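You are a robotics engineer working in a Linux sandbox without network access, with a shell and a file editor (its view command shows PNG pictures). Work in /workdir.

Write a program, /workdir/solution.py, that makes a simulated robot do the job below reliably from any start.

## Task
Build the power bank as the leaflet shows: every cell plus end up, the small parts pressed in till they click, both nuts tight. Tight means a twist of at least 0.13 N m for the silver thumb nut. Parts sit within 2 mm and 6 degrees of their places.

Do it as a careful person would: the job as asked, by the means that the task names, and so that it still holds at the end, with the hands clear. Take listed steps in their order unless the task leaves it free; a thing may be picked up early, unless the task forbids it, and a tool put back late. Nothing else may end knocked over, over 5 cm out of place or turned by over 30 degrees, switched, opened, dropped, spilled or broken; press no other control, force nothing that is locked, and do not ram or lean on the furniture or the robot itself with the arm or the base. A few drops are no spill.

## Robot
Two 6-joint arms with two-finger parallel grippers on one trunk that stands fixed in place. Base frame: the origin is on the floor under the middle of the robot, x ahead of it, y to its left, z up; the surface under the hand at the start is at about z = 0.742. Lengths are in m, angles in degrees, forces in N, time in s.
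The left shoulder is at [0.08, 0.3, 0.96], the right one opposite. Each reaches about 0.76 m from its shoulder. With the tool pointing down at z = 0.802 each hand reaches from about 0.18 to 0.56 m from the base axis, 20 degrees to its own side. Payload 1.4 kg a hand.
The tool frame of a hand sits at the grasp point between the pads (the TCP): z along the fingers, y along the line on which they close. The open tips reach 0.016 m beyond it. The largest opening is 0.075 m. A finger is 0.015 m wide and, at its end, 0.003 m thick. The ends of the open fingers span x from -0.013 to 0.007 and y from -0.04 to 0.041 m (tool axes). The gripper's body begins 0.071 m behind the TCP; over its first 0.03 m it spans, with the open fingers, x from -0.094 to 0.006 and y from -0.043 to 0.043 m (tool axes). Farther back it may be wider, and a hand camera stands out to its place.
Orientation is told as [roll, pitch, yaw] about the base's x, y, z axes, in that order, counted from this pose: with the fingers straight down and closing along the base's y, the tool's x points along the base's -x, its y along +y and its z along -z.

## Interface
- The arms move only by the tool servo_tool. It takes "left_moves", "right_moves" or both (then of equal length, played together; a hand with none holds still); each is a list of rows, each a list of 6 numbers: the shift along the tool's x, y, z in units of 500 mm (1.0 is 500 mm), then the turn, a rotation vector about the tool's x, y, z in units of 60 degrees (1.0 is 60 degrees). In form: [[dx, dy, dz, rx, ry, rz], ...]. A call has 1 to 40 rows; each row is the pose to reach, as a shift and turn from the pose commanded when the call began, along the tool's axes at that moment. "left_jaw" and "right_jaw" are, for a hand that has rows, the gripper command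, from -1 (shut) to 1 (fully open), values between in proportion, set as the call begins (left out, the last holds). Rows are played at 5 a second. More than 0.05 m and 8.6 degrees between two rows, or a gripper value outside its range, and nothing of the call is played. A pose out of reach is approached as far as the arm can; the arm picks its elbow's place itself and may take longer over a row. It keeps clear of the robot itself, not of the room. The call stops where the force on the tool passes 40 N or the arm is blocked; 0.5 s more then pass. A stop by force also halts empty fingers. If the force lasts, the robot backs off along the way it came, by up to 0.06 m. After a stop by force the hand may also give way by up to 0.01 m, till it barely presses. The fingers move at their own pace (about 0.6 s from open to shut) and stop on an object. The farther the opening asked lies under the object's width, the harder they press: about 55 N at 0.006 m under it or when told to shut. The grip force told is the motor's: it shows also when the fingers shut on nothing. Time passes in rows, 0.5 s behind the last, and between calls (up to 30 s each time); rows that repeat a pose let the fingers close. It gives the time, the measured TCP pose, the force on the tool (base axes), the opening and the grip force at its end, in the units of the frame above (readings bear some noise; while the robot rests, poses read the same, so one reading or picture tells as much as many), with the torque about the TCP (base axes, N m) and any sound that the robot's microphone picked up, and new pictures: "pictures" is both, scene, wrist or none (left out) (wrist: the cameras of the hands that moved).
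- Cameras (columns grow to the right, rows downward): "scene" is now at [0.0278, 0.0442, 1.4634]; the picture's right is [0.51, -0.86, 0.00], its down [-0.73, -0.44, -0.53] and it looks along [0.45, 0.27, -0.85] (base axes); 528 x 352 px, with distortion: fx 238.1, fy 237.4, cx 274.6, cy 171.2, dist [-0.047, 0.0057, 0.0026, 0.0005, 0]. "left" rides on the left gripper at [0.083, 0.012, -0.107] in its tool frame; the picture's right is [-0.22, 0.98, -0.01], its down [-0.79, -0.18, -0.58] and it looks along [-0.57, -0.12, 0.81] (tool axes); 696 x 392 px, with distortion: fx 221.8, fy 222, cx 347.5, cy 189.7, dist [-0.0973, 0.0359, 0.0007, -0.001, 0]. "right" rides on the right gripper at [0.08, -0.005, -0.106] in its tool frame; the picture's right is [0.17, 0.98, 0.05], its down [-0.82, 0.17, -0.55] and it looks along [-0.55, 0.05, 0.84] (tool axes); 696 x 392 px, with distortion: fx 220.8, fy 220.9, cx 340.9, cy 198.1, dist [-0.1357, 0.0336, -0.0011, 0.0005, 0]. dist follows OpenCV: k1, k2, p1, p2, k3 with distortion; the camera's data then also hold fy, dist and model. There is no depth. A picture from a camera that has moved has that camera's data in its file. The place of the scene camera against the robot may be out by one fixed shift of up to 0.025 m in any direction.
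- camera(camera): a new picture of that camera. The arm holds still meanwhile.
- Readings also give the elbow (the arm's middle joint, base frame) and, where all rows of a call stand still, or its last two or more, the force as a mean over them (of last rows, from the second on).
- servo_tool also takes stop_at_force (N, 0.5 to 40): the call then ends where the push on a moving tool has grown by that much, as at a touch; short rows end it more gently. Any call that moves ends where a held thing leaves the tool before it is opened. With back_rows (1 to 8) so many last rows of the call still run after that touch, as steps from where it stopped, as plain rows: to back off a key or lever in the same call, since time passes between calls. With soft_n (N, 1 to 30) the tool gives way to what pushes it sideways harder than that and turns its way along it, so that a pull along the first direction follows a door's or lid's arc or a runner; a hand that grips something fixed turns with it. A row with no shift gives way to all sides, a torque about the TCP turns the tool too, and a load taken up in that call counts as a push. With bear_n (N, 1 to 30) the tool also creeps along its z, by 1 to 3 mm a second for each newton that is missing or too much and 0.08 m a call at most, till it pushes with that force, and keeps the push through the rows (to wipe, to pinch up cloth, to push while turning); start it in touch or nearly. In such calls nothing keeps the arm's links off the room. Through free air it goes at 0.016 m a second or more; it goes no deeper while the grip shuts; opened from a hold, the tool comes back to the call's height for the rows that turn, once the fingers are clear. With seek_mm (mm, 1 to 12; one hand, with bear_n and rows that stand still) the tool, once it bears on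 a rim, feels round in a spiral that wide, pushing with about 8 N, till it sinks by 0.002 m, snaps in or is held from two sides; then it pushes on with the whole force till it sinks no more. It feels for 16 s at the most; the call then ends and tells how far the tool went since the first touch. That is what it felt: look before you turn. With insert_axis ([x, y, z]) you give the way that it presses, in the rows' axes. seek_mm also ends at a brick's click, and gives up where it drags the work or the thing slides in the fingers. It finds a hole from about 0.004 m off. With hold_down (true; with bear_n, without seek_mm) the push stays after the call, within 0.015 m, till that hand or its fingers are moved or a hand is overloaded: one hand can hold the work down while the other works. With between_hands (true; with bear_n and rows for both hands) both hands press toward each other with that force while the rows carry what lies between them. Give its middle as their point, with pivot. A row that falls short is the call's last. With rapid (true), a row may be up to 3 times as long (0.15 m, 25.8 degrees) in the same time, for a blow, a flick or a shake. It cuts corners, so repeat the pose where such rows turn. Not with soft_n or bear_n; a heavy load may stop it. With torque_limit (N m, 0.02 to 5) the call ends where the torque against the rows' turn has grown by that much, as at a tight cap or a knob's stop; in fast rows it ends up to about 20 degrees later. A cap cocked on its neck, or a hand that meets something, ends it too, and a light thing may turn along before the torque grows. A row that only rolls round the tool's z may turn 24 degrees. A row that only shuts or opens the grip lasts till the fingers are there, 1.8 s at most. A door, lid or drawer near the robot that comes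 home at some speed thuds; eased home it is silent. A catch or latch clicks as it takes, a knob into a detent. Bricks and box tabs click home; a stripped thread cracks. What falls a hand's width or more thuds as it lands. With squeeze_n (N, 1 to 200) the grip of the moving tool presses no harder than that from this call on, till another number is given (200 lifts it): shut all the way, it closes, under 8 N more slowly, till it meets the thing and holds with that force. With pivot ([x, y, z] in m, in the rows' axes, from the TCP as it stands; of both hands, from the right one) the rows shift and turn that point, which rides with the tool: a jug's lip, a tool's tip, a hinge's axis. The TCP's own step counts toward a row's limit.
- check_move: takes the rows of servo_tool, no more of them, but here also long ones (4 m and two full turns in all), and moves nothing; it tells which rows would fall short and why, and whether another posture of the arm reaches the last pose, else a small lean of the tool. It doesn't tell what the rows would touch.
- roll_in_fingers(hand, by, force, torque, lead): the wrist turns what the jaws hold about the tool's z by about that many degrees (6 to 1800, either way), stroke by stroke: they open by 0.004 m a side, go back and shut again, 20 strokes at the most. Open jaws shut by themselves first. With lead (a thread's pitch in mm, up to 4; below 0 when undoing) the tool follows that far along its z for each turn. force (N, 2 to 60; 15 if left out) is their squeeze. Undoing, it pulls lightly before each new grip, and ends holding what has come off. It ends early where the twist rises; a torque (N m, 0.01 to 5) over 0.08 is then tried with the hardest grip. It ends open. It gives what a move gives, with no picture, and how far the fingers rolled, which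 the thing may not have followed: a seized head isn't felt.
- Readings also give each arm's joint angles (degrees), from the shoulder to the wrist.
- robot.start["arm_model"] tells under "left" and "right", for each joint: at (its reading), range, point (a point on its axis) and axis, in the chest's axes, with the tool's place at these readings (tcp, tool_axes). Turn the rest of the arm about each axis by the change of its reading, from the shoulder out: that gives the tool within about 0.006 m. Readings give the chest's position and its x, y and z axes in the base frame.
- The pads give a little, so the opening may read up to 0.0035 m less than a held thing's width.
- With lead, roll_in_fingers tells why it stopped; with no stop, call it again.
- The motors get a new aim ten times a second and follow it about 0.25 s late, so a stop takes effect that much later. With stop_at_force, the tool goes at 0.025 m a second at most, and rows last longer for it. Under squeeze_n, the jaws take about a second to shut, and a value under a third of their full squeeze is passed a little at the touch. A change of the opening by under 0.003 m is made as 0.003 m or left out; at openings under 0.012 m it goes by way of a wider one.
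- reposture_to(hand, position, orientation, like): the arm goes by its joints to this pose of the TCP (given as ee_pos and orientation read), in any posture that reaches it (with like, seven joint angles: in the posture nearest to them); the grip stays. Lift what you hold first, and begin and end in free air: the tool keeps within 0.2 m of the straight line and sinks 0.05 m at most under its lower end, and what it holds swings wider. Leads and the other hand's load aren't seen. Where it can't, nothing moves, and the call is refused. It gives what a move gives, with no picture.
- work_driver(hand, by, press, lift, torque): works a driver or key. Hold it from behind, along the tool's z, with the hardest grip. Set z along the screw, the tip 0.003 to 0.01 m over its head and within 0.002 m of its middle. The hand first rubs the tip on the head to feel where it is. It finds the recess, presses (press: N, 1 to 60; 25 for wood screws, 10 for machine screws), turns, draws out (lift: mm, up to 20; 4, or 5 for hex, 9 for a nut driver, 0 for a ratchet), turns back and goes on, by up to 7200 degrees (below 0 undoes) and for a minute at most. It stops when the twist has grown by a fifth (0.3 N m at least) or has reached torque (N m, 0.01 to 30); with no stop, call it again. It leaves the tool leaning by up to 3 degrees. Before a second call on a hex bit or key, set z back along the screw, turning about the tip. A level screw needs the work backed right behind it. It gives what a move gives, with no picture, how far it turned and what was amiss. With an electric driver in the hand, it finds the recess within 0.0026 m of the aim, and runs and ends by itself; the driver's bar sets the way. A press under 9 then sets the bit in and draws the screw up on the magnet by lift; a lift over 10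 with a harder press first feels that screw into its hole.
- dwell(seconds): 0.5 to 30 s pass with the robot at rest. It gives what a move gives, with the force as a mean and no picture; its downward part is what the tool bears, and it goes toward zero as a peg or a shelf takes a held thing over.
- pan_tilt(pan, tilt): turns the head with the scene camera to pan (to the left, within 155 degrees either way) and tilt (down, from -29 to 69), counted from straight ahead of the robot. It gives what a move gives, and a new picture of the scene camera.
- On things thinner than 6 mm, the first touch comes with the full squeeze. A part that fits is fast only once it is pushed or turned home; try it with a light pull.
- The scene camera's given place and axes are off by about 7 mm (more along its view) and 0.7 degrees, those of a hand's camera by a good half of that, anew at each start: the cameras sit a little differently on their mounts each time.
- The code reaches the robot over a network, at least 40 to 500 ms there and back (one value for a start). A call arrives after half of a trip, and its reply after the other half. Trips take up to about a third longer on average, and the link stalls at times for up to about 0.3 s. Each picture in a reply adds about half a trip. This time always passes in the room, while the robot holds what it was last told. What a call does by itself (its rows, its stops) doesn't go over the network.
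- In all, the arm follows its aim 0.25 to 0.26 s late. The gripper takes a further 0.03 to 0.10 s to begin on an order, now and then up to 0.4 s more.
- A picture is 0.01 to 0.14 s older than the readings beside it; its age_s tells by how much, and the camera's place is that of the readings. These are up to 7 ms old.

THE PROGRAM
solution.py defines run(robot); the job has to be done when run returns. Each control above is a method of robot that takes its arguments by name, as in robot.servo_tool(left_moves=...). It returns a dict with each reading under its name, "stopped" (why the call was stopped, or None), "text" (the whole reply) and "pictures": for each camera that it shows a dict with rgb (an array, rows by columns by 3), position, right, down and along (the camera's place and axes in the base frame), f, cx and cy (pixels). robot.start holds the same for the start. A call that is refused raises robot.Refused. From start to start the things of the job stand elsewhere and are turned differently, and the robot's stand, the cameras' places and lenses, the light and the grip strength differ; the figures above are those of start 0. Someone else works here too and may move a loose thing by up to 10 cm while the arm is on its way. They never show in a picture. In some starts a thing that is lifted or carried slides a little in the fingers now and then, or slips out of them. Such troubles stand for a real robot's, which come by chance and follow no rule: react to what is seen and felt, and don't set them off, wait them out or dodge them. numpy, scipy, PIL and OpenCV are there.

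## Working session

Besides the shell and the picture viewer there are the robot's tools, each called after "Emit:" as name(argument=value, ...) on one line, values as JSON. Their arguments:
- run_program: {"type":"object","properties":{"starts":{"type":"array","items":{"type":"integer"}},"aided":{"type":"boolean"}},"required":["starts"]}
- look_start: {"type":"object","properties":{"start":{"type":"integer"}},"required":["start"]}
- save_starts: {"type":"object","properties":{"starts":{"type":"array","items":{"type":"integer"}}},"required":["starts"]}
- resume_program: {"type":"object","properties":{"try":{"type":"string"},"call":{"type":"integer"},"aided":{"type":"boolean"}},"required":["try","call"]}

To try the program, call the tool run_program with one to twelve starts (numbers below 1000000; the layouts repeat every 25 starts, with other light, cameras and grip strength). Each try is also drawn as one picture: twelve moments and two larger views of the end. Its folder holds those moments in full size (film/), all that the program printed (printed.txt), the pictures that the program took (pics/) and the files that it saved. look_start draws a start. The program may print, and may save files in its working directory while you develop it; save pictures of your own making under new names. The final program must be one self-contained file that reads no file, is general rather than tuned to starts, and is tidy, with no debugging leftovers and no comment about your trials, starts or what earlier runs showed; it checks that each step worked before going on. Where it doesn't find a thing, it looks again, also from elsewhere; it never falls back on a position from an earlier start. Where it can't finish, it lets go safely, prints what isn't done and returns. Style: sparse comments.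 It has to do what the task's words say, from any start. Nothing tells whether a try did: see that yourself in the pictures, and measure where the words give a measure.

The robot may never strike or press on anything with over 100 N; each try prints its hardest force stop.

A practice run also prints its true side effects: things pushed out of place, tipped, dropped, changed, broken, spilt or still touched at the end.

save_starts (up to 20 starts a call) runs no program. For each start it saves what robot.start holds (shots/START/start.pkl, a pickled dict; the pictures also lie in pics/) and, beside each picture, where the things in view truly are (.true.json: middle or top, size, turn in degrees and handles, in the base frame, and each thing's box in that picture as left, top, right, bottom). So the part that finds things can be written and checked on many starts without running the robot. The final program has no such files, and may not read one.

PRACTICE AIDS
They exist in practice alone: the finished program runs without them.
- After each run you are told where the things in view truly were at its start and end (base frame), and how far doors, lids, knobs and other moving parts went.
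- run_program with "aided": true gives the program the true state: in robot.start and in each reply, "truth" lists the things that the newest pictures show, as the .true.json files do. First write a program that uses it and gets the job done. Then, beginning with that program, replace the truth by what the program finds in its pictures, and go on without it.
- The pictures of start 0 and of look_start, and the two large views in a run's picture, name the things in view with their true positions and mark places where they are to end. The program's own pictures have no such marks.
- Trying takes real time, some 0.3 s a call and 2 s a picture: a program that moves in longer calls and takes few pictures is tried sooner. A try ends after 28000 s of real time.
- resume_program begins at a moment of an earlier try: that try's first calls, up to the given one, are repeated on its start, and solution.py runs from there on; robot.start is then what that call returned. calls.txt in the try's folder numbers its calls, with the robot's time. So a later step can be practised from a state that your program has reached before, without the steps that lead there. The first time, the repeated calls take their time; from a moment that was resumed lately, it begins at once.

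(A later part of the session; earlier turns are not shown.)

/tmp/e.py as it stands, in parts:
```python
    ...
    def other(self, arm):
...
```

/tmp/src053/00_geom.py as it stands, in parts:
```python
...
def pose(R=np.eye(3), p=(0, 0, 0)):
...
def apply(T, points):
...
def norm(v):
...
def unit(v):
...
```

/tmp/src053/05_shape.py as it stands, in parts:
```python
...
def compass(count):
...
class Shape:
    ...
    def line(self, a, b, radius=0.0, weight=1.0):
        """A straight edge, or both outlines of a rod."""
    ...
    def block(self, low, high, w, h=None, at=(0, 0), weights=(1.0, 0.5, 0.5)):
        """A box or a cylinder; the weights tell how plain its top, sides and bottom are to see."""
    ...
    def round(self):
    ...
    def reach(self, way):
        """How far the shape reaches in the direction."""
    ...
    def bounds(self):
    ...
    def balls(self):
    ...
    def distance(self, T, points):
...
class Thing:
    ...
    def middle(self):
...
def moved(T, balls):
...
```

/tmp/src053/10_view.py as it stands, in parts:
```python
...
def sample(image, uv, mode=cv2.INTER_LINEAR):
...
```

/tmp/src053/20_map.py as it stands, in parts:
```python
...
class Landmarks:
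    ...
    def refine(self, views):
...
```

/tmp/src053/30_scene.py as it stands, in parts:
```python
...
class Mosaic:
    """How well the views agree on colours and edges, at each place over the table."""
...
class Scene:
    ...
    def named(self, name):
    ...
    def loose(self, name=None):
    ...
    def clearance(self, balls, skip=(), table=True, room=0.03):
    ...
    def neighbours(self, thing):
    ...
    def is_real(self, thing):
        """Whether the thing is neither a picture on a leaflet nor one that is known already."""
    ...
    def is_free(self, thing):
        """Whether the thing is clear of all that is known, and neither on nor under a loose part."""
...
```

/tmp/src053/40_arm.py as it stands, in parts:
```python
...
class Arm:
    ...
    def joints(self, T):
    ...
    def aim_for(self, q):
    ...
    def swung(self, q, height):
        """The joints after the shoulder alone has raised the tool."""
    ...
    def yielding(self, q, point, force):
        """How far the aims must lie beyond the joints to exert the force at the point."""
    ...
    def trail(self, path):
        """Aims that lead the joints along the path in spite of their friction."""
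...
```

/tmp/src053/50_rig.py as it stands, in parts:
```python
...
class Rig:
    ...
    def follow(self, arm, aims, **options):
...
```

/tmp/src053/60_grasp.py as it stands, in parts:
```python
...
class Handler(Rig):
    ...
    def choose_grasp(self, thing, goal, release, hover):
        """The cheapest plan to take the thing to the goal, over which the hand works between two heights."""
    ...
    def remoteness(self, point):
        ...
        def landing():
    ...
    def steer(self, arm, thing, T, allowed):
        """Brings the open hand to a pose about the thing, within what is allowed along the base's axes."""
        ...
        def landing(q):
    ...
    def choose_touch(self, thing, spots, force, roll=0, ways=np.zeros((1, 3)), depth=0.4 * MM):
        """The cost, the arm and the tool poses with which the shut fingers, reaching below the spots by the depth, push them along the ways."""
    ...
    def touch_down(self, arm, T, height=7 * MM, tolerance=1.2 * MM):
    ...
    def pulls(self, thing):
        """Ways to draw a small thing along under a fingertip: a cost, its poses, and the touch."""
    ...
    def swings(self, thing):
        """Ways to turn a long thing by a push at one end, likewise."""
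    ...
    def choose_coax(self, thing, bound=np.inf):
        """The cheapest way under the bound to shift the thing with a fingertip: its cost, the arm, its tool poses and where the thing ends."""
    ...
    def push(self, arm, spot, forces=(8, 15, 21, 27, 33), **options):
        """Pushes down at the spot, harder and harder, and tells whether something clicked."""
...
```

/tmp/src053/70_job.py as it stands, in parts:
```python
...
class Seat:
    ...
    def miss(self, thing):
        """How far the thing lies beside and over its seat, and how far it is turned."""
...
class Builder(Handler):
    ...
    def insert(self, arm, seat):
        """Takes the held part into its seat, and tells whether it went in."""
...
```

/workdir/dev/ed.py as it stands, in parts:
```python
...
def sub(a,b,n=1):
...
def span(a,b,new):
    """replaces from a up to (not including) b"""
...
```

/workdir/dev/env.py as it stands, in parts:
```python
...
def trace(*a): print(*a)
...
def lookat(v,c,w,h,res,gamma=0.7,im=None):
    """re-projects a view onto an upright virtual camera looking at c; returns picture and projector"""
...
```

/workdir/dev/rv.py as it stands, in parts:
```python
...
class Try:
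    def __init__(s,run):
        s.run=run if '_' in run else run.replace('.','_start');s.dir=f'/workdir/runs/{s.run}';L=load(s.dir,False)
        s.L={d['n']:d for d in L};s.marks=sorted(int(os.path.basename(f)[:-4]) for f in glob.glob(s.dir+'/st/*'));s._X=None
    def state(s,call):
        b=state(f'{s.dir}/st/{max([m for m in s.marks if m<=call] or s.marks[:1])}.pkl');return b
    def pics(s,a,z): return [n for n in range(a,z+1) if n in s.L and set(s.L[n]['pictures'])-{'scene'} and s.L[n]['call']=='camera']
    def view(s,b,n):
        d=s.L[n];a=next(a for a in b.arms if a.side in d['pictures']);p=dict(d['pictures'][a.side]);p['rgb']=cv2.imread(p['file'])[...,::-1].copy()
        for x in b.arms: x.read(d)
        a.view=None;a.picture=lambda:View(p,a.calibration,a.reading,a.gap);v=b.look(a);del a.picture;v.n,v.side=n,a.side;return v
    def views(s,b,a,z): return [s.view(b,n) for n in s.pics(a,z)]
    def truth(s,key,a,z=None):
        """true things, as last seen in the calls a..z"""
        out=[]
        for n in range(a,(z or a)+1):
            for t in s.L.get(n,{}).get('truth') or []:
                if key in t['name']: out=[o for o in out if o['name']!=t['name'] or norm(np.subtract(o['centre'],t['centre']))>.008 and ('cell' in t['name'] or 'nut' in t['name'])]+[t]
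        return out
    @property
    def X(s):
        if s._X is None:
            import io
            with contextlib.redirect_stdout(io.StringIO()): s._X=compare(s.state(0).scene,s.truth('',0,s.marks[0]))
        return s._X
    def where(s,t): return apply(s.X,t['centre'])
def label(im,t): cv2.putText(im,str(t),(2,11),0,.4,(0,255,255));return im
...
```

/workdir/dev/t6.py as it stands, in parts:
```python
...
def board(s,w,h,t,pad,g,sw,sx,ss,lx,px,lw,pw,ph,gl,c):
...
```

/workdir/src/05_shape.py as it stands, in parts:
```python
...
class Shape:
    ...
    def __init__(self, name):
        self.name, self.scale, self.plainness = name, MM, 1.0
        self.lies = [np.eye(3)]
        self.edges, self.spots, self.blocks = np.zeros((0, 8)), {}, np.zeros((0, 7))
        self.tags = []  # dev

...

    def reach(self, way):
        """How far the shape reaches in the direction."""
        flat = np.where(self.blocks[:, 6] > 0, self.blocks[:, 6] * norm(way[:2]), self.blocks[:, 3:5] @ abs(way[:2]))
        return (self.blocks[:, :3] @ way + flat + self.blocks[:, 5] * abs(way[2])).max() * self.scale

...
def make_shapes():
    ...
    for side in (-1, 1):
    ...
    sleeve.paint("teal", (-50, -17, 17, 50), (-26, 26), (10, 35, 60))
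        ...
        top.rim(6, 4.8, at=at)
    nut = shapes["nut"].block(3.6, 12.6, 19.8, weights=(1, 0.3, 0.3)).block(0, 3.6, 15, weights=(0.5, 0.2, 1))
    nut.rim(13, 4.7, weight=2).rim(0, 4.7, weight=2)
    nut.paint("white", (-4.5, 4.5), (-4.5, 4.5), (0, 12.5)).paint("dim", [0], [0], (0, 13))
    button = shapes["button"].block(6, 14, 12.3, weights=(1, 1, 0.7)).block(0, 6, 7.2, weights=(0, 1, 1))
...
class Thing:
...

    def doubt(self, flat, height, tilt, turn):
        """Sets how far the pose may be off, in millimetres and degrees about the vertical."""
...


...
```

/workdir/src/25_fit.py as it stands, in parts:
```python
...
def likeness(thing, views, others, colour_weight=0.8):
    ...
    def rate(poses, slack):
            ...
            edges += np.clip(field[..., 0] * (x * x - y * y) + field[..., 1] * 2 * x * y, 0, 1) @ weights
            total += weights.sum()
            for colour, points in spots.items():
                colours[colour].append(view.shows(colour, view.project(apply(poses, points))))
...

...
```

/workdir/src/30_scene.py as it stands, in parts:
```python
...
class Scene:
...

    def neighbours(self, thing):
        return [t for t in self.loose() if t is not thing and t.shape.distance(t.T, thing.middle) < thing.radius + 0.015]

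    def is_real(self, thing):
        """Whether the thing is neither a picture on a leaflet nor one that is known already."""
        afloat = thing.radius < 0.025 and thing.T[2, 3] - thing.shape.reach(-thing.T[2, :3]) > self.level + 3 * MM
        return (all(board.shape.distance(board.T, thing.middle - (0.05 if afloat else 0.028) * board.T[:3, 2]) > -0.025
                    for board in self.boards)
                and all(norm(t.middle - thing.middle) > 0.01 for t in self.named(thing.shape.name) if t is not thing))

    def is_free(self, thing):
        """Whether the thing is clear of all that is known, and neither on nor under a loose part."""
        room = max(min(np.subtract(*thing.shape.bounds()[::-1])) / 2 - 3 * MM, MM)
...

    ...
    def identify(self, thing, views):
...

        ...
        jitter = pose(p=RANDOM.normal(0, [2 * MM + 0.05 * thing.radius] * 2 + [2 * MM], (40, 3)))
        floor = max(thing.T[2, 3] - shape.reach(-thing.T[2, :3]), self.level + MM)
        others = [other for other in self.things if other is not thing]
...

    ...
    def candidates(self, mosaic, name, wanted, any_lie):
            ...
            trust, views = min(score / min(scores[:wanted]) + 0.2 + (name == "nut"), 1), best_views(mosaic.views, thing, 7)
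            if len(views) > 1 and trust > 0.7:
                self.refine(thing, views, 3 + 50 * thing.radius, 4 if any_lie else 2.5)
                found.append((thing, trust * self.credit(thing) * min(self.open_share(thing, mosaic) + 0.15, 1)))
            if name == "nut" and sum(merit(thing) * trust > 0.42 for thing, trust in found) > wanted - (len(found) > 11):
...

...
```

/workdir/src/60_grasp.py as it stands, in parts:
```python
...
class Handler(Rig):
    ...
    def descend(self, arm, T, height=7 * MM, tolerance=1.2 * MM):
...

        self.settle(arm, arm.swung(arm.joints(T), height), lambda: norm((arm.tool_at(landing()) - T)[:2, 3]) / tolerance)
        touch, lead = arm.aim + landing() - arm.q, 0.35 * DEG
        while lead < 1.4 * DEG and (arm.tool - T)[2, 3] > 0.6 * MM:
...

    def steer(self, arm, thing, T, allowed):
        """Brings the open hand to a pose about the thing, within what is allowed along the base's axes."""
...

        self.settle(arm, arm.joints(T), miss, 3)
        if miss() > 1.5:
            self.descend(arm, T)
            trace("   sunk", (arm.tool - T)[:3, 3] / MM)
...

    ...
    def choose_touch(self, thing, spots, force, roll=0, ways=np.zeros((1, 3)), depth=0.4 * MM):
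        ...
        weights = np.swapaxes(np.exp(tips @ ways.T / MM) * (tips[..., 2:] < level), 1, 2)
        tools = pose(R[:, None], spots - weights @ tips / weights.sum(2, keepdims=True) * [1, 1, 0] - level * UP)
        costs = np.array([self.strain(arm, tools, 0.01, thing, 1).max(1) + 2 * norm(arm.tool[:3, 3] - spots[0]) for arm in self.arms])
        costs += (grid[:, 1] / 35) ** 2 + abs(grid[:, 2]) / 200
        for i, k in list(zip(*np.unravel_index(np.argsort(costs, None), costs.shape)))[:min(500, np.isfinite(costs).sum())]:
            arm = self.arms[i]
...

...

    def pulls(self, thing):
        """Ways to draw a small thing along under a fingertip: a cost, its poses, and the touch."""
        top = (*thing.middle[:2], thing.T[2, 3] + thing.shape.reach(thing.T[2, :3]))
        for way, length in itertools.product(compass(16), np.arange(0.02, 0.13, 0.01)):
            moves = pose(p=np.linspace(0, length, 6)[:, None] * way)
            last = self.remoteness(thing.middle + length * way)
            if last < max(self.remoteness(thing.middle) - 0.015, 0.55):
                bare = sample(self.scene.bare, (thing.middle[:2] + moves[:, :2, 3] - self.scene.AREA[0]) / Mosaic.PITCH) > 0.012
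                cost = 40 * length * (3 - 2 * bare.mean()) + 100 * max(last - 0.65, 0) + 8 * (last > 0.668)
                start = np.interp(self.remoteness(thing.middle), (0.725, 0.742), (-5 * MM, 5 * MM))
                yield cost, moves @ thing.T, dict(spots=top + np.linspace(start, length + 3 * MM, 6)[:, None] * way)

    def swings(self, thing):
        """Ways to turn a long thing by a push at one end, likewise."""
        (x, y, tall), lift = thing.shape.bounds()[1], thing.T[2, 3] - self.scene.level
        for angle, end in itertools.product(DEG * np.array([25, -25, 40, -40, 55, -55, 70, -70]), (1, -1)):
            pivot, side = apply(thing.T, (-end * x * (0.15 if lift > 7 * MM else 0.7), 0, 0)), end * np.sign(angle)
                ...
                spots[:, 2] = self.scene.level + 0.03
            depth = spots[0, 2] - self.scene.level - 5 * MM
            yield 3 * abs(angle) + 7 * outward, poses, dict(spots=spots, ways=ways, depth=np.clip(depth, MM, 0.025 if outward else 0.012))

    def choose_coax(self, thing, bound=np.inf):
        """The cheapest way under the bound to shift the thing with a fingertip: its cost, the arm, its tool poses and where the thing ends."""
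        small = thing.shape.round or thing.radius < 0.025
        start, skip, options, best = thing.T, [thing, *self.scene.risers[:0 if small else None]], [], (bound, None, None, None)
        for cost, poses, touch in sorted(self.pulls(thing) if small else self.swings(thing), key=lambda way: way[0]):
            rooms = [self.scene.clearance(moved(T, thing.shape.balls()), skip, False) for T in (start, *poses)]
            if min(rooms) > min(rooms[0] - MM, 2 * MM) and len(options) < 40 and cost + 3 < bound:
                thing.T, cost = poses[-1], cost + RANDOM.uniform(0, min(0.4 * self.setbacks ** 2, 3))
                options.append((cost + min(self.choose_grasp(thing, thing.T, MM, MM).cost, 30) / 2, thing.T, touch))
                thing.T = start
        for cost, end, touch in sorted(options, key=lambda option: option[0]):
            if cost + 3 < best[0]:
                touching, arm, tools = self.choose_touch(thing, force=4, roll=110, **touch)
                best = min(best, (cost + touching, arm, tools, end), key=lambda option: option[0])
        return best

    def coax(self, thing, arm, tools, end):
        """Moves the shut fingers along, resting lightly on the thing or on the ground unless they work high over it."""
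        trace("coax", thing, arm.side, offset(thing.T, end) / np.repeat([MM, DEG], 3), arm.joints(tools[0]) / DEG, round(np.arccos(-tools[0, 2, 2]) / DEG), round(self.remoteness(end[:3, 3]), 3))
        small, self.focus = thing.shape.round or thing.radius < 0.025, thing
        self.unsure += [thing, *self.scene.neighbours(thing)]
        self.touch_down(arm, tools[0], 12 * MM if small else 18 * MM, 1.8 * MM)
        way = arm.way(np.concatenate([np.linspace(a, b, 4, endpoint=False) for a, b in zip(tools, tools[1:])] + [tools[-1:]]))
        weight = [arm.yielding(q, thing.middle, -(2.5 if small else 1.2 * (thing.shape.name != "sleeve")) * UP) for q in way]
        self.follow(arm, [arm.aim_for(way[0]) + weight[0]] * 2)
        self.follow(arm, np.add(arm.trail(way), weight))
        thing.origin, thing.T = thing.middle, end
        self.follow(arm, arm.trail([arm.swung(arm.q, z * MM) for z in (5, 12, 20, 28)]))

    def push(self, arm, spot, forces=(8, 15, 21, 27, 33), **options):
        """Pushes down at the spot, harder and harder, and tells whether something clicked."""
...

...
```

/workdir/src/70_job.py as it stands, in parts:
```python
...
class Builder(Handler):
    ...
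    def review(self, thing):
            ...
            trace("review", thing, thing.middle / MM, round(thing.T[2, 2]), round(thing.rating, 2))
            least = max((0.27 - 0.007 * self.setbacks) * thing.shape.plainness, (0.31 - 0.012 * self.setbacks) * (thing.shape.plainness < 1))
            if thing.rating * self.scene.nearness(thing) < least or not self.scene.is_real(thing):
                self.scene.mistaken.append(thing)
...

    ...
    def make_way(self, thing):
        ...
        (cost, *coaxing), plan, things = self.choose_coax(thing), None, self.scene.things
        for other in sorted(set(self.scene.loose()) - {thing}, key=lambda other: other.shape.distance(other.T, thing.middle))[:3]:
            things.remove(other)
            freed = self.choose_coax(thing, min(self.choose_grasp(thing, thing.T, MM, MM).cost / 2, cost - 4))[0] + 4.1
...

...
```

View /workdir/v/a.png

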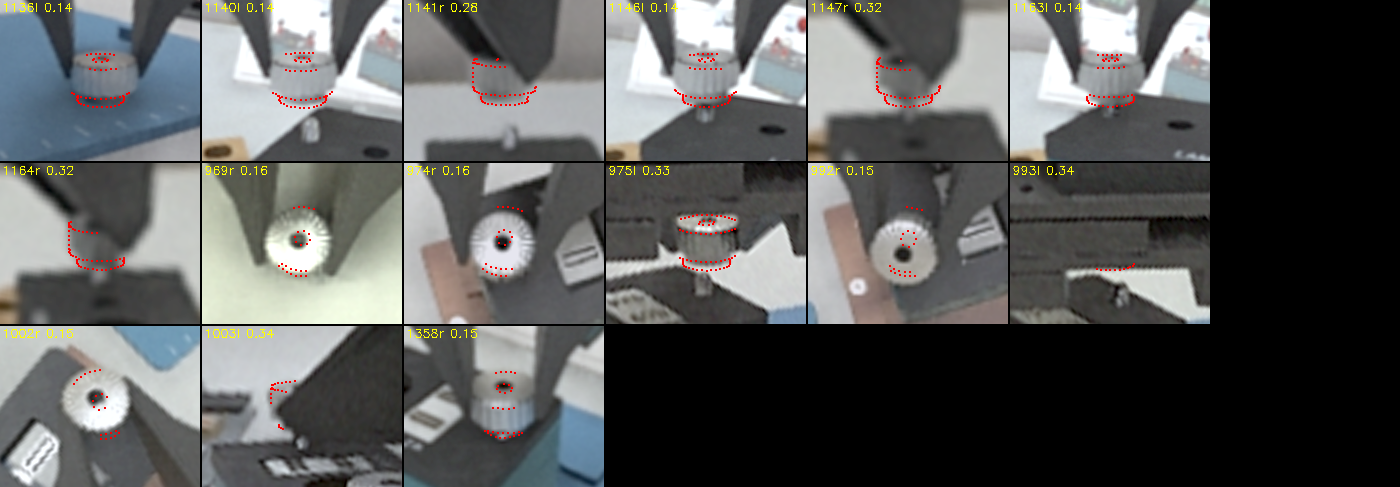

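```bash
cd /workdir && python - <<'E'
import glob,re
for steps in (14,15),(16,),(17,):
  print(steps)
  for d in sorted(glob.glob('runs/049_*')+glob.glob('runs/053_*')):
    step=0;o=[];fresh=False
    for l in open(d+'/trace.txt'):
        w=re.sub(r'[\[\](),]|array|np.float64',' ',l).split()
        if len(w)<2: continue
        if w[1]=='ADV': step=int(w[2])
        if step in steps:
            if w[1]=='gap': fresh=True;r0=None
            if w[1]=='gauge' and fresh:
                if 'None' in l: r0=r0 or w[8]
                else: o.append(f"{w[0]}({' '.join(str(round(float(x),1)) for x in w[2:5])} s{float(w[6]):.0f}) r{r0}>{w[8]} d{w[-1]}");fresh=False
            if w[1]=='depth' and o and o[-1][-1]!=';': o[-1]+=f" z{float(w[4]):.1f};"
    if o: print(' ',d[5:8]+'.'+d[-3:],*o[:3])
E
```

```text
(14, 15)
  049.200 789(-0.3 0.0 0.1 s2) r48>59 d0.29 z-2.4;
  049.205 929(-0.1 0.2 0.1 s-0) r43>48 d0.19 z-0.8; 1169(0.5 -1.2 1.2 s-1) r48>64 d0.27 z-1.4;
  049.206 985(1.1 0.0 -0.9 s2) r30>49 d0.2 z-0.7;
  049.209 1257(-1.8 -1.2 1.0 s2) r44>41 d0.21 z-1.4; 1648(0.1 -0.1 0.2 s0) r52>55 d0.2 z-2.0;
  049.212 1326(-0.9 0.4 0.5 s-1) r51>53 d0.18 z-1.7; 1816(1.4 0.3 -0.5 s0) r43>62 d0.22 z-1.5;
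  049.218 763(-0.2 -0.3 -0.2 s1) r45>50 d0.27 z-2.9; 887(0.1 -0.1 0.0 s-0) r50>46 d0.33 z-3.2;
  049.221 1000(-0.2 -0.2 0.2 s2) r59>57 d0.24 z-2.3; 1093(0.2 0.3 0.8 s0) r51>54 d0.19 z-2.4;
  049.223 1679(-1.2 0.3 0.8 s-0) r48>42 d0.21 z-0.8; 1828(2.5 -0.9 -1.2 s3) r39>59 d0.21 z-1.9;
  049.224 717(-0.2 -0.1 0.1 s-0) r53>44 d0.22 z-0.7; 871(-0.2 0.2 -0.1 s0) r53>49 d0.23 z4.0; 945(-1.7 0.1 0.9 s-0) r48>37 d0.27 z0.3;
  053.300 705(-0.3 -0.2 -0.8 s-0) r46>43 d0.21 z-2.0; 792(-0.4 -0.8 -1.0 s0) r44>54 d0.18 z-2.5;
  053.303 1151(0.2 -0.1 0.1 s-0) r40>31 d0.15 z-0.3;
  053.304 1147(0.6 -0.5 -0.5 s1) r43>45 d0.22 z-1.4; 1294(-1.0 0.6 0.2 s5) r48>56 d0.29 z-2.2;
  053.306 904(3.2 1.0 1.6 s1) r13>59 d0.26 z-2.0;
  053.307 871(0.1 -0.5 -0.4 s0) r54>42 d0.21 z-1.9; 975(0.0 -0.6 1.9 s-0) r58>62 d0.33 z-1.3; 1322(-0.1 0.2 5.1 s17) r23>23 d0.23 z6.5;
  053.309 1127(-0.5 -1.0 -0.1 s0) r36>46 d0.27 z-1.2; 1354(-0.9 0.1 0.6 s1) r44>39 d0.25 z-0.2;
  053.310 1141(-3.3 2.2 1.3 s3) r45>49 d0.28 z-1.1; 1324(-1.0 0.3 0.6 s2) r55>53 d0.19 z0.3; 1534(0.6 0.0 0.0 s-3) r54>49 d0.19 z1.3;
  053.315 955(0.1 0.2 -0.2 s-1) r44>44 d0.21 z0.5; 1114(-0.2 0.0 1.1 s-1) r63>57 d0.21 z-2.6;
  053.320 1000(0.5 -1.0 -0.7 s3) r44>58 d0.17 z-0.3; 1057(-1.5 0.8 0.8 s-0) r42>42 d0.22 z-1.9; 1278(0.2 0.6 -0.1 s-0) r40>49 d0.21 z-2.0;
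  053.323 957(-1.6 -0.4 0.9 s0) r50>47 d0.23 z-3.2; 1126(0.9 -1.8 -0.7 s1) r43>46 d0.24 z-2.6;
(16,)
  049.205 1621(0.4 -1.6 1.3 s0) r9>16 d0.2 z-1.6; 1765(0.3 -0.4 0.3 s-0) r20>28 d0.28 z2.6;
  049.218 968(-1.3 2.6 -2.7 s-9) r29>20 d0.35 z0.1;
  049.221 1210(-4.2 1.7 2.0 s5) r45>28 d0.19 z-1.1;
  049.224 1377(-0.1 2.3 1.9 s0) r43>43 d0.21 z-0.1;
  053.300 973(-0.9 -0.1 -0.3 s0) r21>30 d0.3 z-4.7;
  053.304 1391(1.8 0.7 -0.6 s-5) r14>36 d0.24 z-5.9;
  053.309 1674(1.3 0.2 1.0 s3) r15>18 d0.18 z-7.8;
  053.315 1336(-2.0 1.7 1.2 s3) r38>41 d0.21 z-4.2; 1393(0.0 -1.3 -0.8 s3) r17>40 d0.21 1439(-1.5 0.1 0.1 s2) r21>31 d0.21
  053.320 1477(-2.9 -2.3 1.2 s2) r46>28 d0.16 z-3.5;
  053.323 1296(0.0 1.0 0.8 s1) r34>36 d0.24 z-5.0;
(17,)
  049.218 1054(-0.2 -0.2 -0.7 s1) r53>67 d0.21 z-3.8;
  049.221 1272(1.7 0.0 -0.5 s2) r38>42 d0.2 z0.4;
  049.224 1424(0.0 2.3 -2.2 s-2) r43>59 d0.21 z1.1;
  053.300 1027(1.2 -0.8 -1.4 s2) r52>46 d0.22 z-4.1;
  053.304 1449(0.3 -0.5 -0.1 s-2) r48>64 d0.18 z-4.2;
  053.315 1474(0.2 0.8 -0.4 s-1) r28>52 d0.22 z-4.3;
  053.320 1529(0.1 2.0 -0.9 s-1) r33>47 d0.2 z-4.6;
  053.323 1351(-0.1 -0.0 0.4 s-1) r47>43 d0.22 z-4.4;
```

```bash
cd /workdir && cat dev/ed.py && python - <<'E'
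import sys;sys.path.insert(0,'dev')
from ed import *
# nut model
sub('self.name, self.scale, self.plainness = name, MM, 1.0','self.name, self.scale, self.plainness, self.showing = name, MM, 1.0, 1.0')
sub('''block(3.6, 12.6, 19.8, weights=(1, 0.3, 0.3)).block(0, 3.6, 15, weights=(0.5, 0.2, 1))
    nut.rim(13, 4.7, weight=2).rim(0, 4.7, weight=2)
''','''block(3.6, 12.6, 19.8, weights=(0.6, 0.3, 0.3)).block(0, 3.6, 15, weights=(0.5, 0.2, 1))
    nut.rim(12.6, 19.8, weight=-0.7).rim(13, 4.7, weight=1.7).rim(0, 4.7, weight=1.7).showing = 0.75
    for ridge in 9.9 * compass(16):
        nut.line(ridge + 4.2 * UP, ridge + 12 * UP, weight=0.9)
''')
sub('            total += weights.sum()\n','            total += weights.sum() * thing.shape.showing\n')
# nothing floats
span('    def is_real(self, thing):','    def is_free(self, thing):','''    def is_real(self, thing):
        """Whether the thing rests on something, and is neither a picture on a leaflet nor one that is known already."""
        lift = thing.T[2, 3] - thing.shape.reach(-thing.T[2, :3]) - self.level
        return ((lift < 16 * MM or self.clearance(moved(thing.T, thing.shape.balls()), [thing, *self.boards], False) < 6 * MM)
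                and all(board.shape.distance(board.T, thing.middle - (0.05 if thing.small and lift > 3 * MM else 0.028) * board.T[:3, 2])
                        > -0.025 for board in self.boards)
                and all(norm(t.middle - thing.middle) > 0.01 for t in self.named(thing.shape.name) if t is not thing))

''')
sub('''    def doubt(self, flat, height, tilt, turn):''','''    @property
    def small(self):
        return self.radius < 0.025

    def doubt(self, flat, height, tilt, turn):''')
sub('''            if len(views) > 1 and trust > 0.7:
                self.refine(thing, views, 3 + 50 * thing.radius, 4 if any_lie else 2.5)
''','''            if len(views) > 1 and trust > 0.7 and self.is_free(self.refine(thing, views, 3 + 50 * thing.radius, 4 if any_lie else 2.5)):
''')
E
grep -n "radius < 0.025" src/*.py | cut -c1-190; cat dev/det.py
```

```text
import glob
def sub(a,b,n=1):
    hits=[f for f in sorted(glob.glob('/workdir/src/*.py')) if a in open(f).read()]
    c=sum(open(f).read().count(a) for f in hits)
    if c!=n and n: print('!! FOUND',c,'of',a[:70].replace('\n','|'));return
    for f in hits: s=open(f).read();open(f,'w').write(s.replace(a,b))
def span(a,b,new):
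    """replaces from a up to (not including) b"""
    hits=[f for f in sorted(glob.glob('/workdir/src/*.py')) if a in open(f).read()]
    if len(hits)!=1 or open(hits[0]).read().count(a)!=1: print('!! SPAN',hits,a[:60]);return
    s=open(hits[0]).read();i=s.index(a);j=s.index(b,i+1) if b else len(s);open(hits[0],'w').write(s[:i]+new+s[j:])
src/05_shape.py:244:        return self.radius < 0.025
src/30_scene.py:290:            if any_lie or thing.radius < 0.025:
src/60_grasp.py:345:        peg, shallow = held.shape.round and held.radius < 0.025, entry < 2.5 * MM
src/60_grasp.py:498:        small = thing.shape.round or thing.radius < 0.025
src/60_grasp.py:515:        small, self.focus = thing.shape.round or thing.radius < 0.025, thing
src/70_job.py:72:                      and (thing.shape.name == "nut" or not thing.upright or thing.rating < (0.4 if thing.radius < 0.025 else 0.3)
from rv import *
import time
for run in sys.argv[1:]:
    try: t=Try(run);b=t.state(0);t.X
    except Exception as e: print(run,'skip');continue
    sc=b.scene;vs=t.views(b,0,t.marks[0]);m=Mosaic(vs,*sc.AREA);t0=time.time();old=list(sc.things)
    sc.things=[x for x in sc.things if x.shape.name in('holder','jig')];o=[]
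    env.trace=lambda *a:a[0]=='found' and o.append([x[1] for x in a[1]])
    f=sc.find_parts(m)+sc.find_parts(m,any_lie=True)
    tr={k:[t.where(x) for x in t.truth(k[:4].strip(),0,t.marks[0])] for k in('nut','port block')}
    bad=[(x.shape.name,round(float(x.rating),2)) for x in f if min([norm(x.middle-p) for p in tr.get(x.shape.name,[y.middle for y in old if y.shape.name==x.shape.name])]+[1])>.008]
    print(run,'BAD',bad,sc.missing(),[x[-2:] for x in o[9:]],round(time.time()-t0),flush=True)
```

```bash
cd /workdir && python - <<'E'
import sys;sys.path.insert(0,'dev')
from ed import *
sub('if any_lie or thing.radius < 0.025:','if any_lie or thing.small:')
sub('held.shape.round and held.radius < 0.025','held.shape.round and held.small')
sub('(0.4 if thing.radius < 0.025 else 0.3)','(0.4 if thing.small else 0.3)')
sub('''        tools = pose(R[:, None], spots - weights @ tips / weights.sum(2, keepdims=True) * [1, 1, 0] - level * UP)
''','''        weights /= weights.sum(2, keepdims=True)
        tools = pose(R[:, None], spots - weights @ tips * [1, 1, 0] - level * UP)
        breadth = norm(np.sqrt(weights[:, 0]) * ((tips - weights[:, :1] @ tips) @ np.cross(UP, ways[0])))
''')
sub('''        costs += (grid[:, 1] / 35) ** 2 + abs(grid[:, 2]) / 200
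''','''        costs += (grid[:, 1] / 35) ** 2 + abs(grid[:, 2]) / 200 + 12 * np.exp(-(breadth / (3 * MM)) ** 2) * thing.small
''')
span('    def pulls(self, thing):','    def swings(self, thing):','''    def pulls(self, thing):
        """Ways to shove a small thing along, or to draw it under a fingertip: a cost, its poses, and the touch."""
        top = np.array([*thing.middle[:2], thing.reach(UP)])
        for way, length in itertools.product(compass(24), (0.02, 0.03, 0.045, 0.065, 0.09, 0.12)):
            moves = pose(p=np.linspace(0, length, 6)[:, None] * way)
            last = self.remoteness(top + length * way)
            if last < max(self.remoteness(top) - 0.012, 0.55):
                bare = sample(self.scene.bare, (top[:2] + moves[:, :2, 3] - self.scene.AREA[0]) / Mosaic.PITCH) > 0.012
                cost = 40 * length * (3 - 2 * bare.mean()) + 100 * max(last - 0.65, 0) + 8 * (last > 0.668)
                start = np.interp(self.remoteness(top), (0.725, 0.742), (-5 * MM, 5 * MM))
                yield cost + 1, moves @ thing.T, dict(spots=top + np.linspace(start, length + 3 * MM, 6)[:, None] * way, force=2.5)
                if self.remoteness(top - 0.1 * way) < 0.765:
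                    spots = top + (np.linspace(-9 * MM, length, 6) - top @ way - thing.reach(-way))[:, None] * way
                    yield cost, moves @ thing.T, dict(spots=spots, force=1.2, ways=way[None], depth=top[2] + thing.reach(-UP) - 4.5 * MM)

''')
sub('''    def doubt(self, flat, height, tilt, turn):''','''    def reach(self, way):
        return self.T[:3, 3] @ way + self.shape.reach(way @ self.T[:3, :3])

    def doubt(self, flat, height, tilt, turn):''')
sub('lift = thing.T[2, 3] - thing.shape.reach(-thing.T[2, :3]) - self.level','lift = -thing.reach(-UP) - self.level')
sub('max(thing.T[2, 3] - shape.reach(-thing.T[2, :3]), self.level + MM)','max(-thing.reach(-UP), self.level + MM)')
sub('''            depth = spots[0, 2] - self.scene.level - 5 * MM
            yield 3 * abs(angle) + 7 * outward, poses, dict(spots=spots, ways=ways, depth=np.clip(depth, MM, 0.025 if outward else 0.012))
''','''            depth = np.clip(spots[0, 2] - self.scene.level - 5 * MM, MM, 0.025 if outward else 0.012)
            yield 3 * abs(angle) + 7 * outward, poses, dict(spots=spots, force=1.2 * (tall < 0.02), ways=ways, depth=depth)
''')
span('    def choose_coax(self','    def push(self','''    def choose_coax(self, thing, bound=np.inf):
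        """The cheapest way under the bound to shift the thing with a fingertip: its cost, and what coax needs."""
        compact = thing.shape.round or thing.small
        start, skip, options, best = thing.T, [thing, *self.scene.risers[:0 if compact else None]], [], (bound,)
        for cost, poses, touch in sorted(self.pulls(thing) if compact else self.swings(thing), key=lambda way: way[0]):
            rooms = [self.scene.clearance(moved(T, thing.shape.balls()), skip, False) for T in (start, *poses)]
            if min(rooms) > min(rooms[0] - MM, 2 * MM) and len(options) < 70 and cost + 3 < bound:
                thing.T, cost = poses[-1], cost + RANDOM.uniform(0, min(0.4 * self.setbacks ** 2, 3))
                options.append((cost + min(self.choose_grasp(thing, thing.T, MM, MM).cost, 30) / 2, thing.T, touch))
                thing.T = start
        for cost, end, touch in sorted(options, key=lambda option: option[0]):
            if cost + (15 if thing.small and "ways" not in touch else 3) < best[0]:
                touching, arm, tools = self.choose_touch(thing, roll=110, **touch)
                best = min(best, (cost + touching, arm, tools, end, touch["force"]), key=lambda option: option[0])
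        return best

    def coax(self, thing, arm, tools, end, force):
        """Moves the shut fingers along, bearing on the thing or on the ground with the force."""
        trace("coax", thing, arm.side, (end - thing.T)[:2, 3] / MM, force, arm.joints(tools[0]) / DEG, round(np.arccos(-tools[0, 2, 2]) / DEG), round(self.remoteness(end[:3, 3]), 3))
        self.focus = thing
        self.unsure += [thing, *self.scene.neighbours(thing)]
        self.touch_down(arm, tools[0], np.clip(thing.reach(UP) - tools[0, 2, 3] + 0.02, 0.012, 0.022), 1.8 * MM)
        way = arm.way(np.concatenate([np.linspace(a, b, 4, endpoint=False) for a, b in zip(tools, tools[1:])] + [tools[-1:]]))
        weight = [arm.yielding(q, thing.middle, -force * UP) for q in way]
        self.follow(arm, [arm.aim_for(way[0]) + weight[0]] * 2)
        self.follow(arm, np.add(arm.trail(way), weight))
        thing.origin, thing.T = thing.middle, end
        self.follow(arm, arm.trail([arm.swung(arm.q, z * MM) for z in (5, 12, 20, 28)]))

''')
span('        touch, lead = arm.aim + landing() - arm.q, 0.35 * DEG','    def steer(self','''        touch = arm.aim + landing() - arm.q
        for way, slack in (1, 0.6 * MM), (-1, 1.8 * MM), (1, 1.5 * MM):
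            lead = 0.35 * DEG
            while way * (arm.tool - T)[2, 3] > slack:
                if lead > 1.4 * DEG:
                    return
                self.follow(arm, np.linspace(arm.aim, touch + way * lead * SHOULDER_ONLY, 3 if lead > 0.4 * DEG else 7))
                lead += np.clip(way * (landing() - arm.q)[1], 0.1 * DEG, 0.3 * DEG)

''')
sub('        if miss() > 1.5:\n','        if miss() > np.interp(arm.q[2] / DEG, (35, 55), (2.2, 1.5)):\n')
sub('''            least = max((0.27 - 0.007 * self.setbacks) * thing.shape.plainness, (0.31 - 0.012 * self.setbacks) * (thing.shape.plainness < 1))
''','''            expected = not thing.dubious or any(norm(place - thing.middle) < 0.06 for _, place in self.lost[-2:])
            pale = (0.31 - 0.012 * max(self.setbacks, 5 * expected)) * (thing.shape.plainness < 1)
            least = max((0.27 - 0.007 * self.setbacks) * thing.shape.plainness, pale)
''')
sub('''        for other in sorted(set(self.scene.loose()) - {thing}, key=lambda other: other.shape.distance(other.T, thing.middle))[:3]:
''','''        for other in sorted(self.scene.neighbours(thing, 0.09), key=lambda other: other.shape.distance(other.T, thing.middle))[:3]:
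''')
sub('def neighbours(self, thing):','def neighbours(self, thing, room=0.015):')
sub('thing.middle) < thing.radius + 0.015]','thing.middle) < thing.radius + room]')
E
cat > /tmp/cx.py <<'E'
import time
ims=[]
for arg in sys.argv[1:]:
    run,n,name=arg.split(':');n=int(n);t=Try(run);b=t.state(n);s=b.scene;b.setbacks=1
    for sh in s.shapes.values(): sh.showing=1
    x=max(s.loose(name),key=lambda x:b.remoteness(x.middle));t0=time.time();r=b.choose_coax(x)
    if len(r)==1: print(arg,r);continue
    c,arm,tools,end,f=r;way=unit((end-x.T)[:3,3])
    print(arg,round(b.remoteness(x.middle),3),'cost',round(c,1),arm.side,((end-x.T)[:2,3]/MM).round(),f,'way in tool',(way@tools[0,:3,:3]).round(2),'lean',round(np.arccos(-tools[0,2,2])/DEG),(arm.joints(tools[0])/DEG).round(),round(b.remoteness(end[:3,3]),3),round(time.time()-t0),flush=True)
E
dev/r 053.303:1273:nut 053.306:1005:nut 053.323:1048:nut 049.223:1790:nut 049.206:1136:nut < /tmp/cx.py > /tmp/o1 2>&1 & dev/r "053.319:661:port block" "053.319:699:port block" "053.300:543:port block" "049.200:529:port block" "048.219:691:port block" < /tmp/cx.py; wait; cat /tmp/o1
```

```text
053.319:661:port block 0.675 cost 29.4 left [-23. -87.] 2.5 way in tool [-0.82  0.13  0.56] lean 59 [-16.  69.  71. -13.  33.  98.] 0.66 19
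053.319:699:port block 0.669 cost 9.2 left [-17.  63.] 1.2 way in tool [-0.45  0.78 -0.44] lean 43 [-20.  82.  34.  21.   3. -58.] 0.632 7
053.300:543:port block 0.689 cost 10.0 left [-32. -32.] 1.2 way in tool [-0.65 -0.66 -0.37] lean 55 [-26.  78.  49.  -1.  -6.  56.] 0.667 5
049.200:529:port block 0.689 cost 9.0 left [-32. -56.] 1.2 way in tool [-0.51 -0.85 -0.12] lean 51 [-24.  78.  43.   8.  -2.  34.] 0.655 4
048.219:691:port block 0.675 cost 25.8 left [-23.  87.] 2.5 way in tool [-0.6   0.47 -0.65] lean 52 [-13.  79.  50.   3.  21. -77.] 0.625 14
053.303:1273:nut 0.695 cost 19.6 right [  0. -90.] 1.2 way in tool [-0.62 -0.62 -0.49] lean 53 [ 20.  88.  29.  13. -14.  60.] 0.663 11
053.306:1005:nut 0.732 cost 32.0 right [ -60. -104.] 2.5 way in tool [-0.59 -0.61 -0.53] lean 58 [18. 88. 29.  7.  7. 73.] 0.646 3
053.323:1048:nut 0.673 cost 7.9 right [-21. -21.] 1.2 way in tool [-0.46 -0.72 -0.52] lean 49 [10. 79. 46.  8.  9. 72.] 0.649 6
049.223:1790:nut 0.674 cost 9.3 right [-32. -32.] 1.2 way in tool [ 0.31  0.77 -0.56] lean 42 [  16.   82.   40.   17.    2. -106.] 0.637 5
049.206:1136:nut 0.733 cost 31.0 right [-87.  23.] 2.5 way in tool [-0.72  0.45 -0.52] lean 55 [ 20.  85.  34.   8. -12. -92.] 0.661 3
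```

```bash
cd /workdir && dev/r <<'E'
ims=[]
for run,a,z,name in ('053.319',655,679,'port block'),('048.219',685,706,'port block'),('053.303',1268,1273,'nut'):
    t=Try(run);b=t.state(a+6);s=b.scene;x=max(s.loose(name),key=lambda x:b.remoteness(x.middle))
    B=min(s.boards,key=lambda B:B.shape.distance(B.T,x.middle));w=B.shape.bounds()[1,0];print(run,B.shape.bounds()[1]/MM,apply(inv(B.T),x.middle)/MM,B.T[:3,2])
    V=t.views(b,a,z);V=[v for v in V if norm(v.eye-x.middle)<.3]
    for v in V[:1]+V[-3:]:
        im,pr=lookat(v,x.middle,.16,.13,.16/340,.7)
        P=np.r_[[(sg*w,y,0) for sg in (1,-1) for y in np.arange(-.2,.2,.003)],[(sg*w,y,zz) for sg in (1,-1) for y in np.arange(-.2,.2,.001) for zz in np.arange(-.1,0,.003)]];P=apply(B.T,P)
        P=np.r_[P[:268][P[:268,2]>s.level],P[268:][abs(P[268:,2]-s.level)<.0005]]
        for u in pr(P).astype(int): cv2.circle(im,tuple(map(int,u)),1,(0,0,255),-1)
        ims.append(label(im,v.n))
out(ims)
E
```

```text
053.319 [216.66 220.     0.  ] [ 211.01 -143.31   -1.46] [-0.87  0.01  0.5 ]
048.219 [218.98 220.     0.  ] [ 213.59 -143.28   -1.21] [-0.87  0.01  0.5 ]
053.303 [231.44 220.     0.  ] [ 188.99 -154.61    9.77] [-0.87 -0.01  0.5 ]
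```

View /workdir/v/a.png

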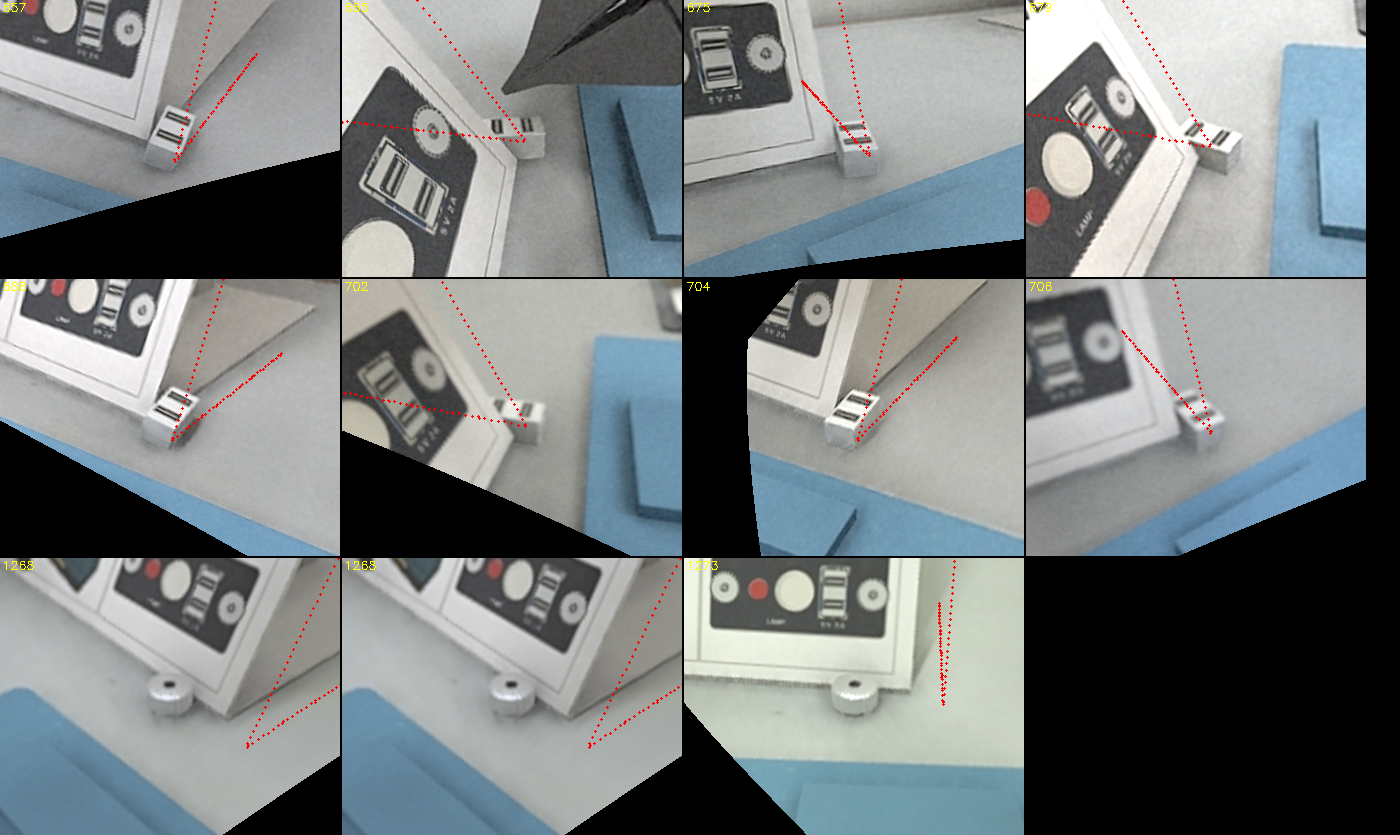

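```bash
cd /workdir && wc -l src/*.py && grep -n "right - left + 50" -B40 -A25 src/30_scene.py
```

```text
   172 src/00_geom.py
    45 src/02_calib.py
   311 src/05_shape.py
   173 src/10_view.py
   226 src/20_map.py
   176 src/25_fit.py
   329 src/30_scene.py
   164 src/40_arm.py
   231 src/50_rig.py
   627 src/60_grasp.py
   339 src/70_job.py
  2793 total
1-
2-
3-# ---------------------------------------------------------------- finding things
4-
5-def table_tilt(points):
6-    """The rotation that makes the flat patches near each other lie level."""
7-    steps = (points[:, None] - points).reshape(-1, 3)
8-    steps, slope = steps[(norm(steps) < 0.12) & (abs(steps[:, 2]) < 4 * MM)], np.zeros(2)
9-    for tolerance in np.geomspace(2 * MM, 0.4 * MM, 40):
10-        weighted = steps[:, :2] * np.exp(-((steps[:, 2] - steps[:, :2] @ slope) / tolerance) ** 2 / 2)[:, None]
11-        slope = np.linalg.solve(weighted.T @ steps[:, :2], weighted.T @ steps[:, 2])
12-    return Rotation.from_rotvec([-slope[1], slope[0], 0]).as_matrix()
13-
14-
15-def leaning_boards(points, level):
16-    """The leaflets, as solid slabs fitted to the landmarks above the table."""
17-    points, boards = points[points[:, 2] > level + 0.035], []
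18-    while len(points) > 30 and len(boards) < 2:
19-        a, b, c = points[RANDOM.integers(len(points), size=(3, 400))]
20-        normals = unit(np.cross(b - a, c - a))
21-        near = (abs(points @ normals.T - (a * normals).sum(1)) < 3 * MM) & (abs(abs(normals[:, 2]) - 0.5) < 0.3)
22-        on = near[:, near.sum(0).argmax()]
23-        on &= norm(points - np.median(points[on], axis=0)) < 0.3
24-        if on.sum() < 25:
25-            break
26-        middle = points[on].mean(0)
27-        normal = np.linalg.svd(points[on] - middle, full_matrices=False)[2][2]
28-        normal = normal * np.sign(normal[2])
29-        if abs(normal[2] - 0.5) > 0.3:
30-            points = points[~on]
31-            continue
32-        side = unit(np.cross(UP, normal))
33-        T = pose(np.c_[side, np.cross(normal, side), normal], middle)
34-        left, right = np.percentile((points[on] - middle) @ side, (0.5, 99.5)) / MM
35:        boards.append(Thing(Shape("leaflet").solid(-250, 0, right - left + 50, 440, ((left + right) / 2, 0)), T))
36-        points = points[boards[-1].shape.distance(T, points) > 0.03]
37-    return boards
38-
39-
40-def fence(holder):
41-    """A bound short of the wall at the left end of the bench."""
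42-    return Thing(Shape("wall").solid(-50, 750, 200, 1400, (640 * np.sign(holder.T[1, 0]), 0)), holder.T)
43-
44-
45-class Mosaic:
46-    """How well the views agree on colours and edges, at each place over the table."""
47-
48-    PITCH, BORDER = 2.5 * MM, 50
49-
50-    def __init__(self, views, low, high):
51-        self.views, self.maps = views, collections.OrderedDict()
52-        self.grid = np.stack(np.meshgrid(*(np.arange(a, b, self.PITCH) for a, b in zip(low, high))), -1)
53-
54-    def blend(self, z, values, power):
55-        coarse = self.grid[::4, ::4] + 1.5 * self.PITCH
56-        points, votes, total = np.dstack([coarse, np.full(coarse.shape[:2], z)]), 0, 4.0
57-        for view in self.views:
58-            uv, weight = (cv2.resize(a.astype("f"), None, fx=4, fy=4)[:len(self.grid), :self.grid.shape[1]]
59-                          for a in (view.project(points), norm(points - view.eye) ** -power))
60-            weight = np.atleast_3d(weight * (view.room(uv) > 0))
```

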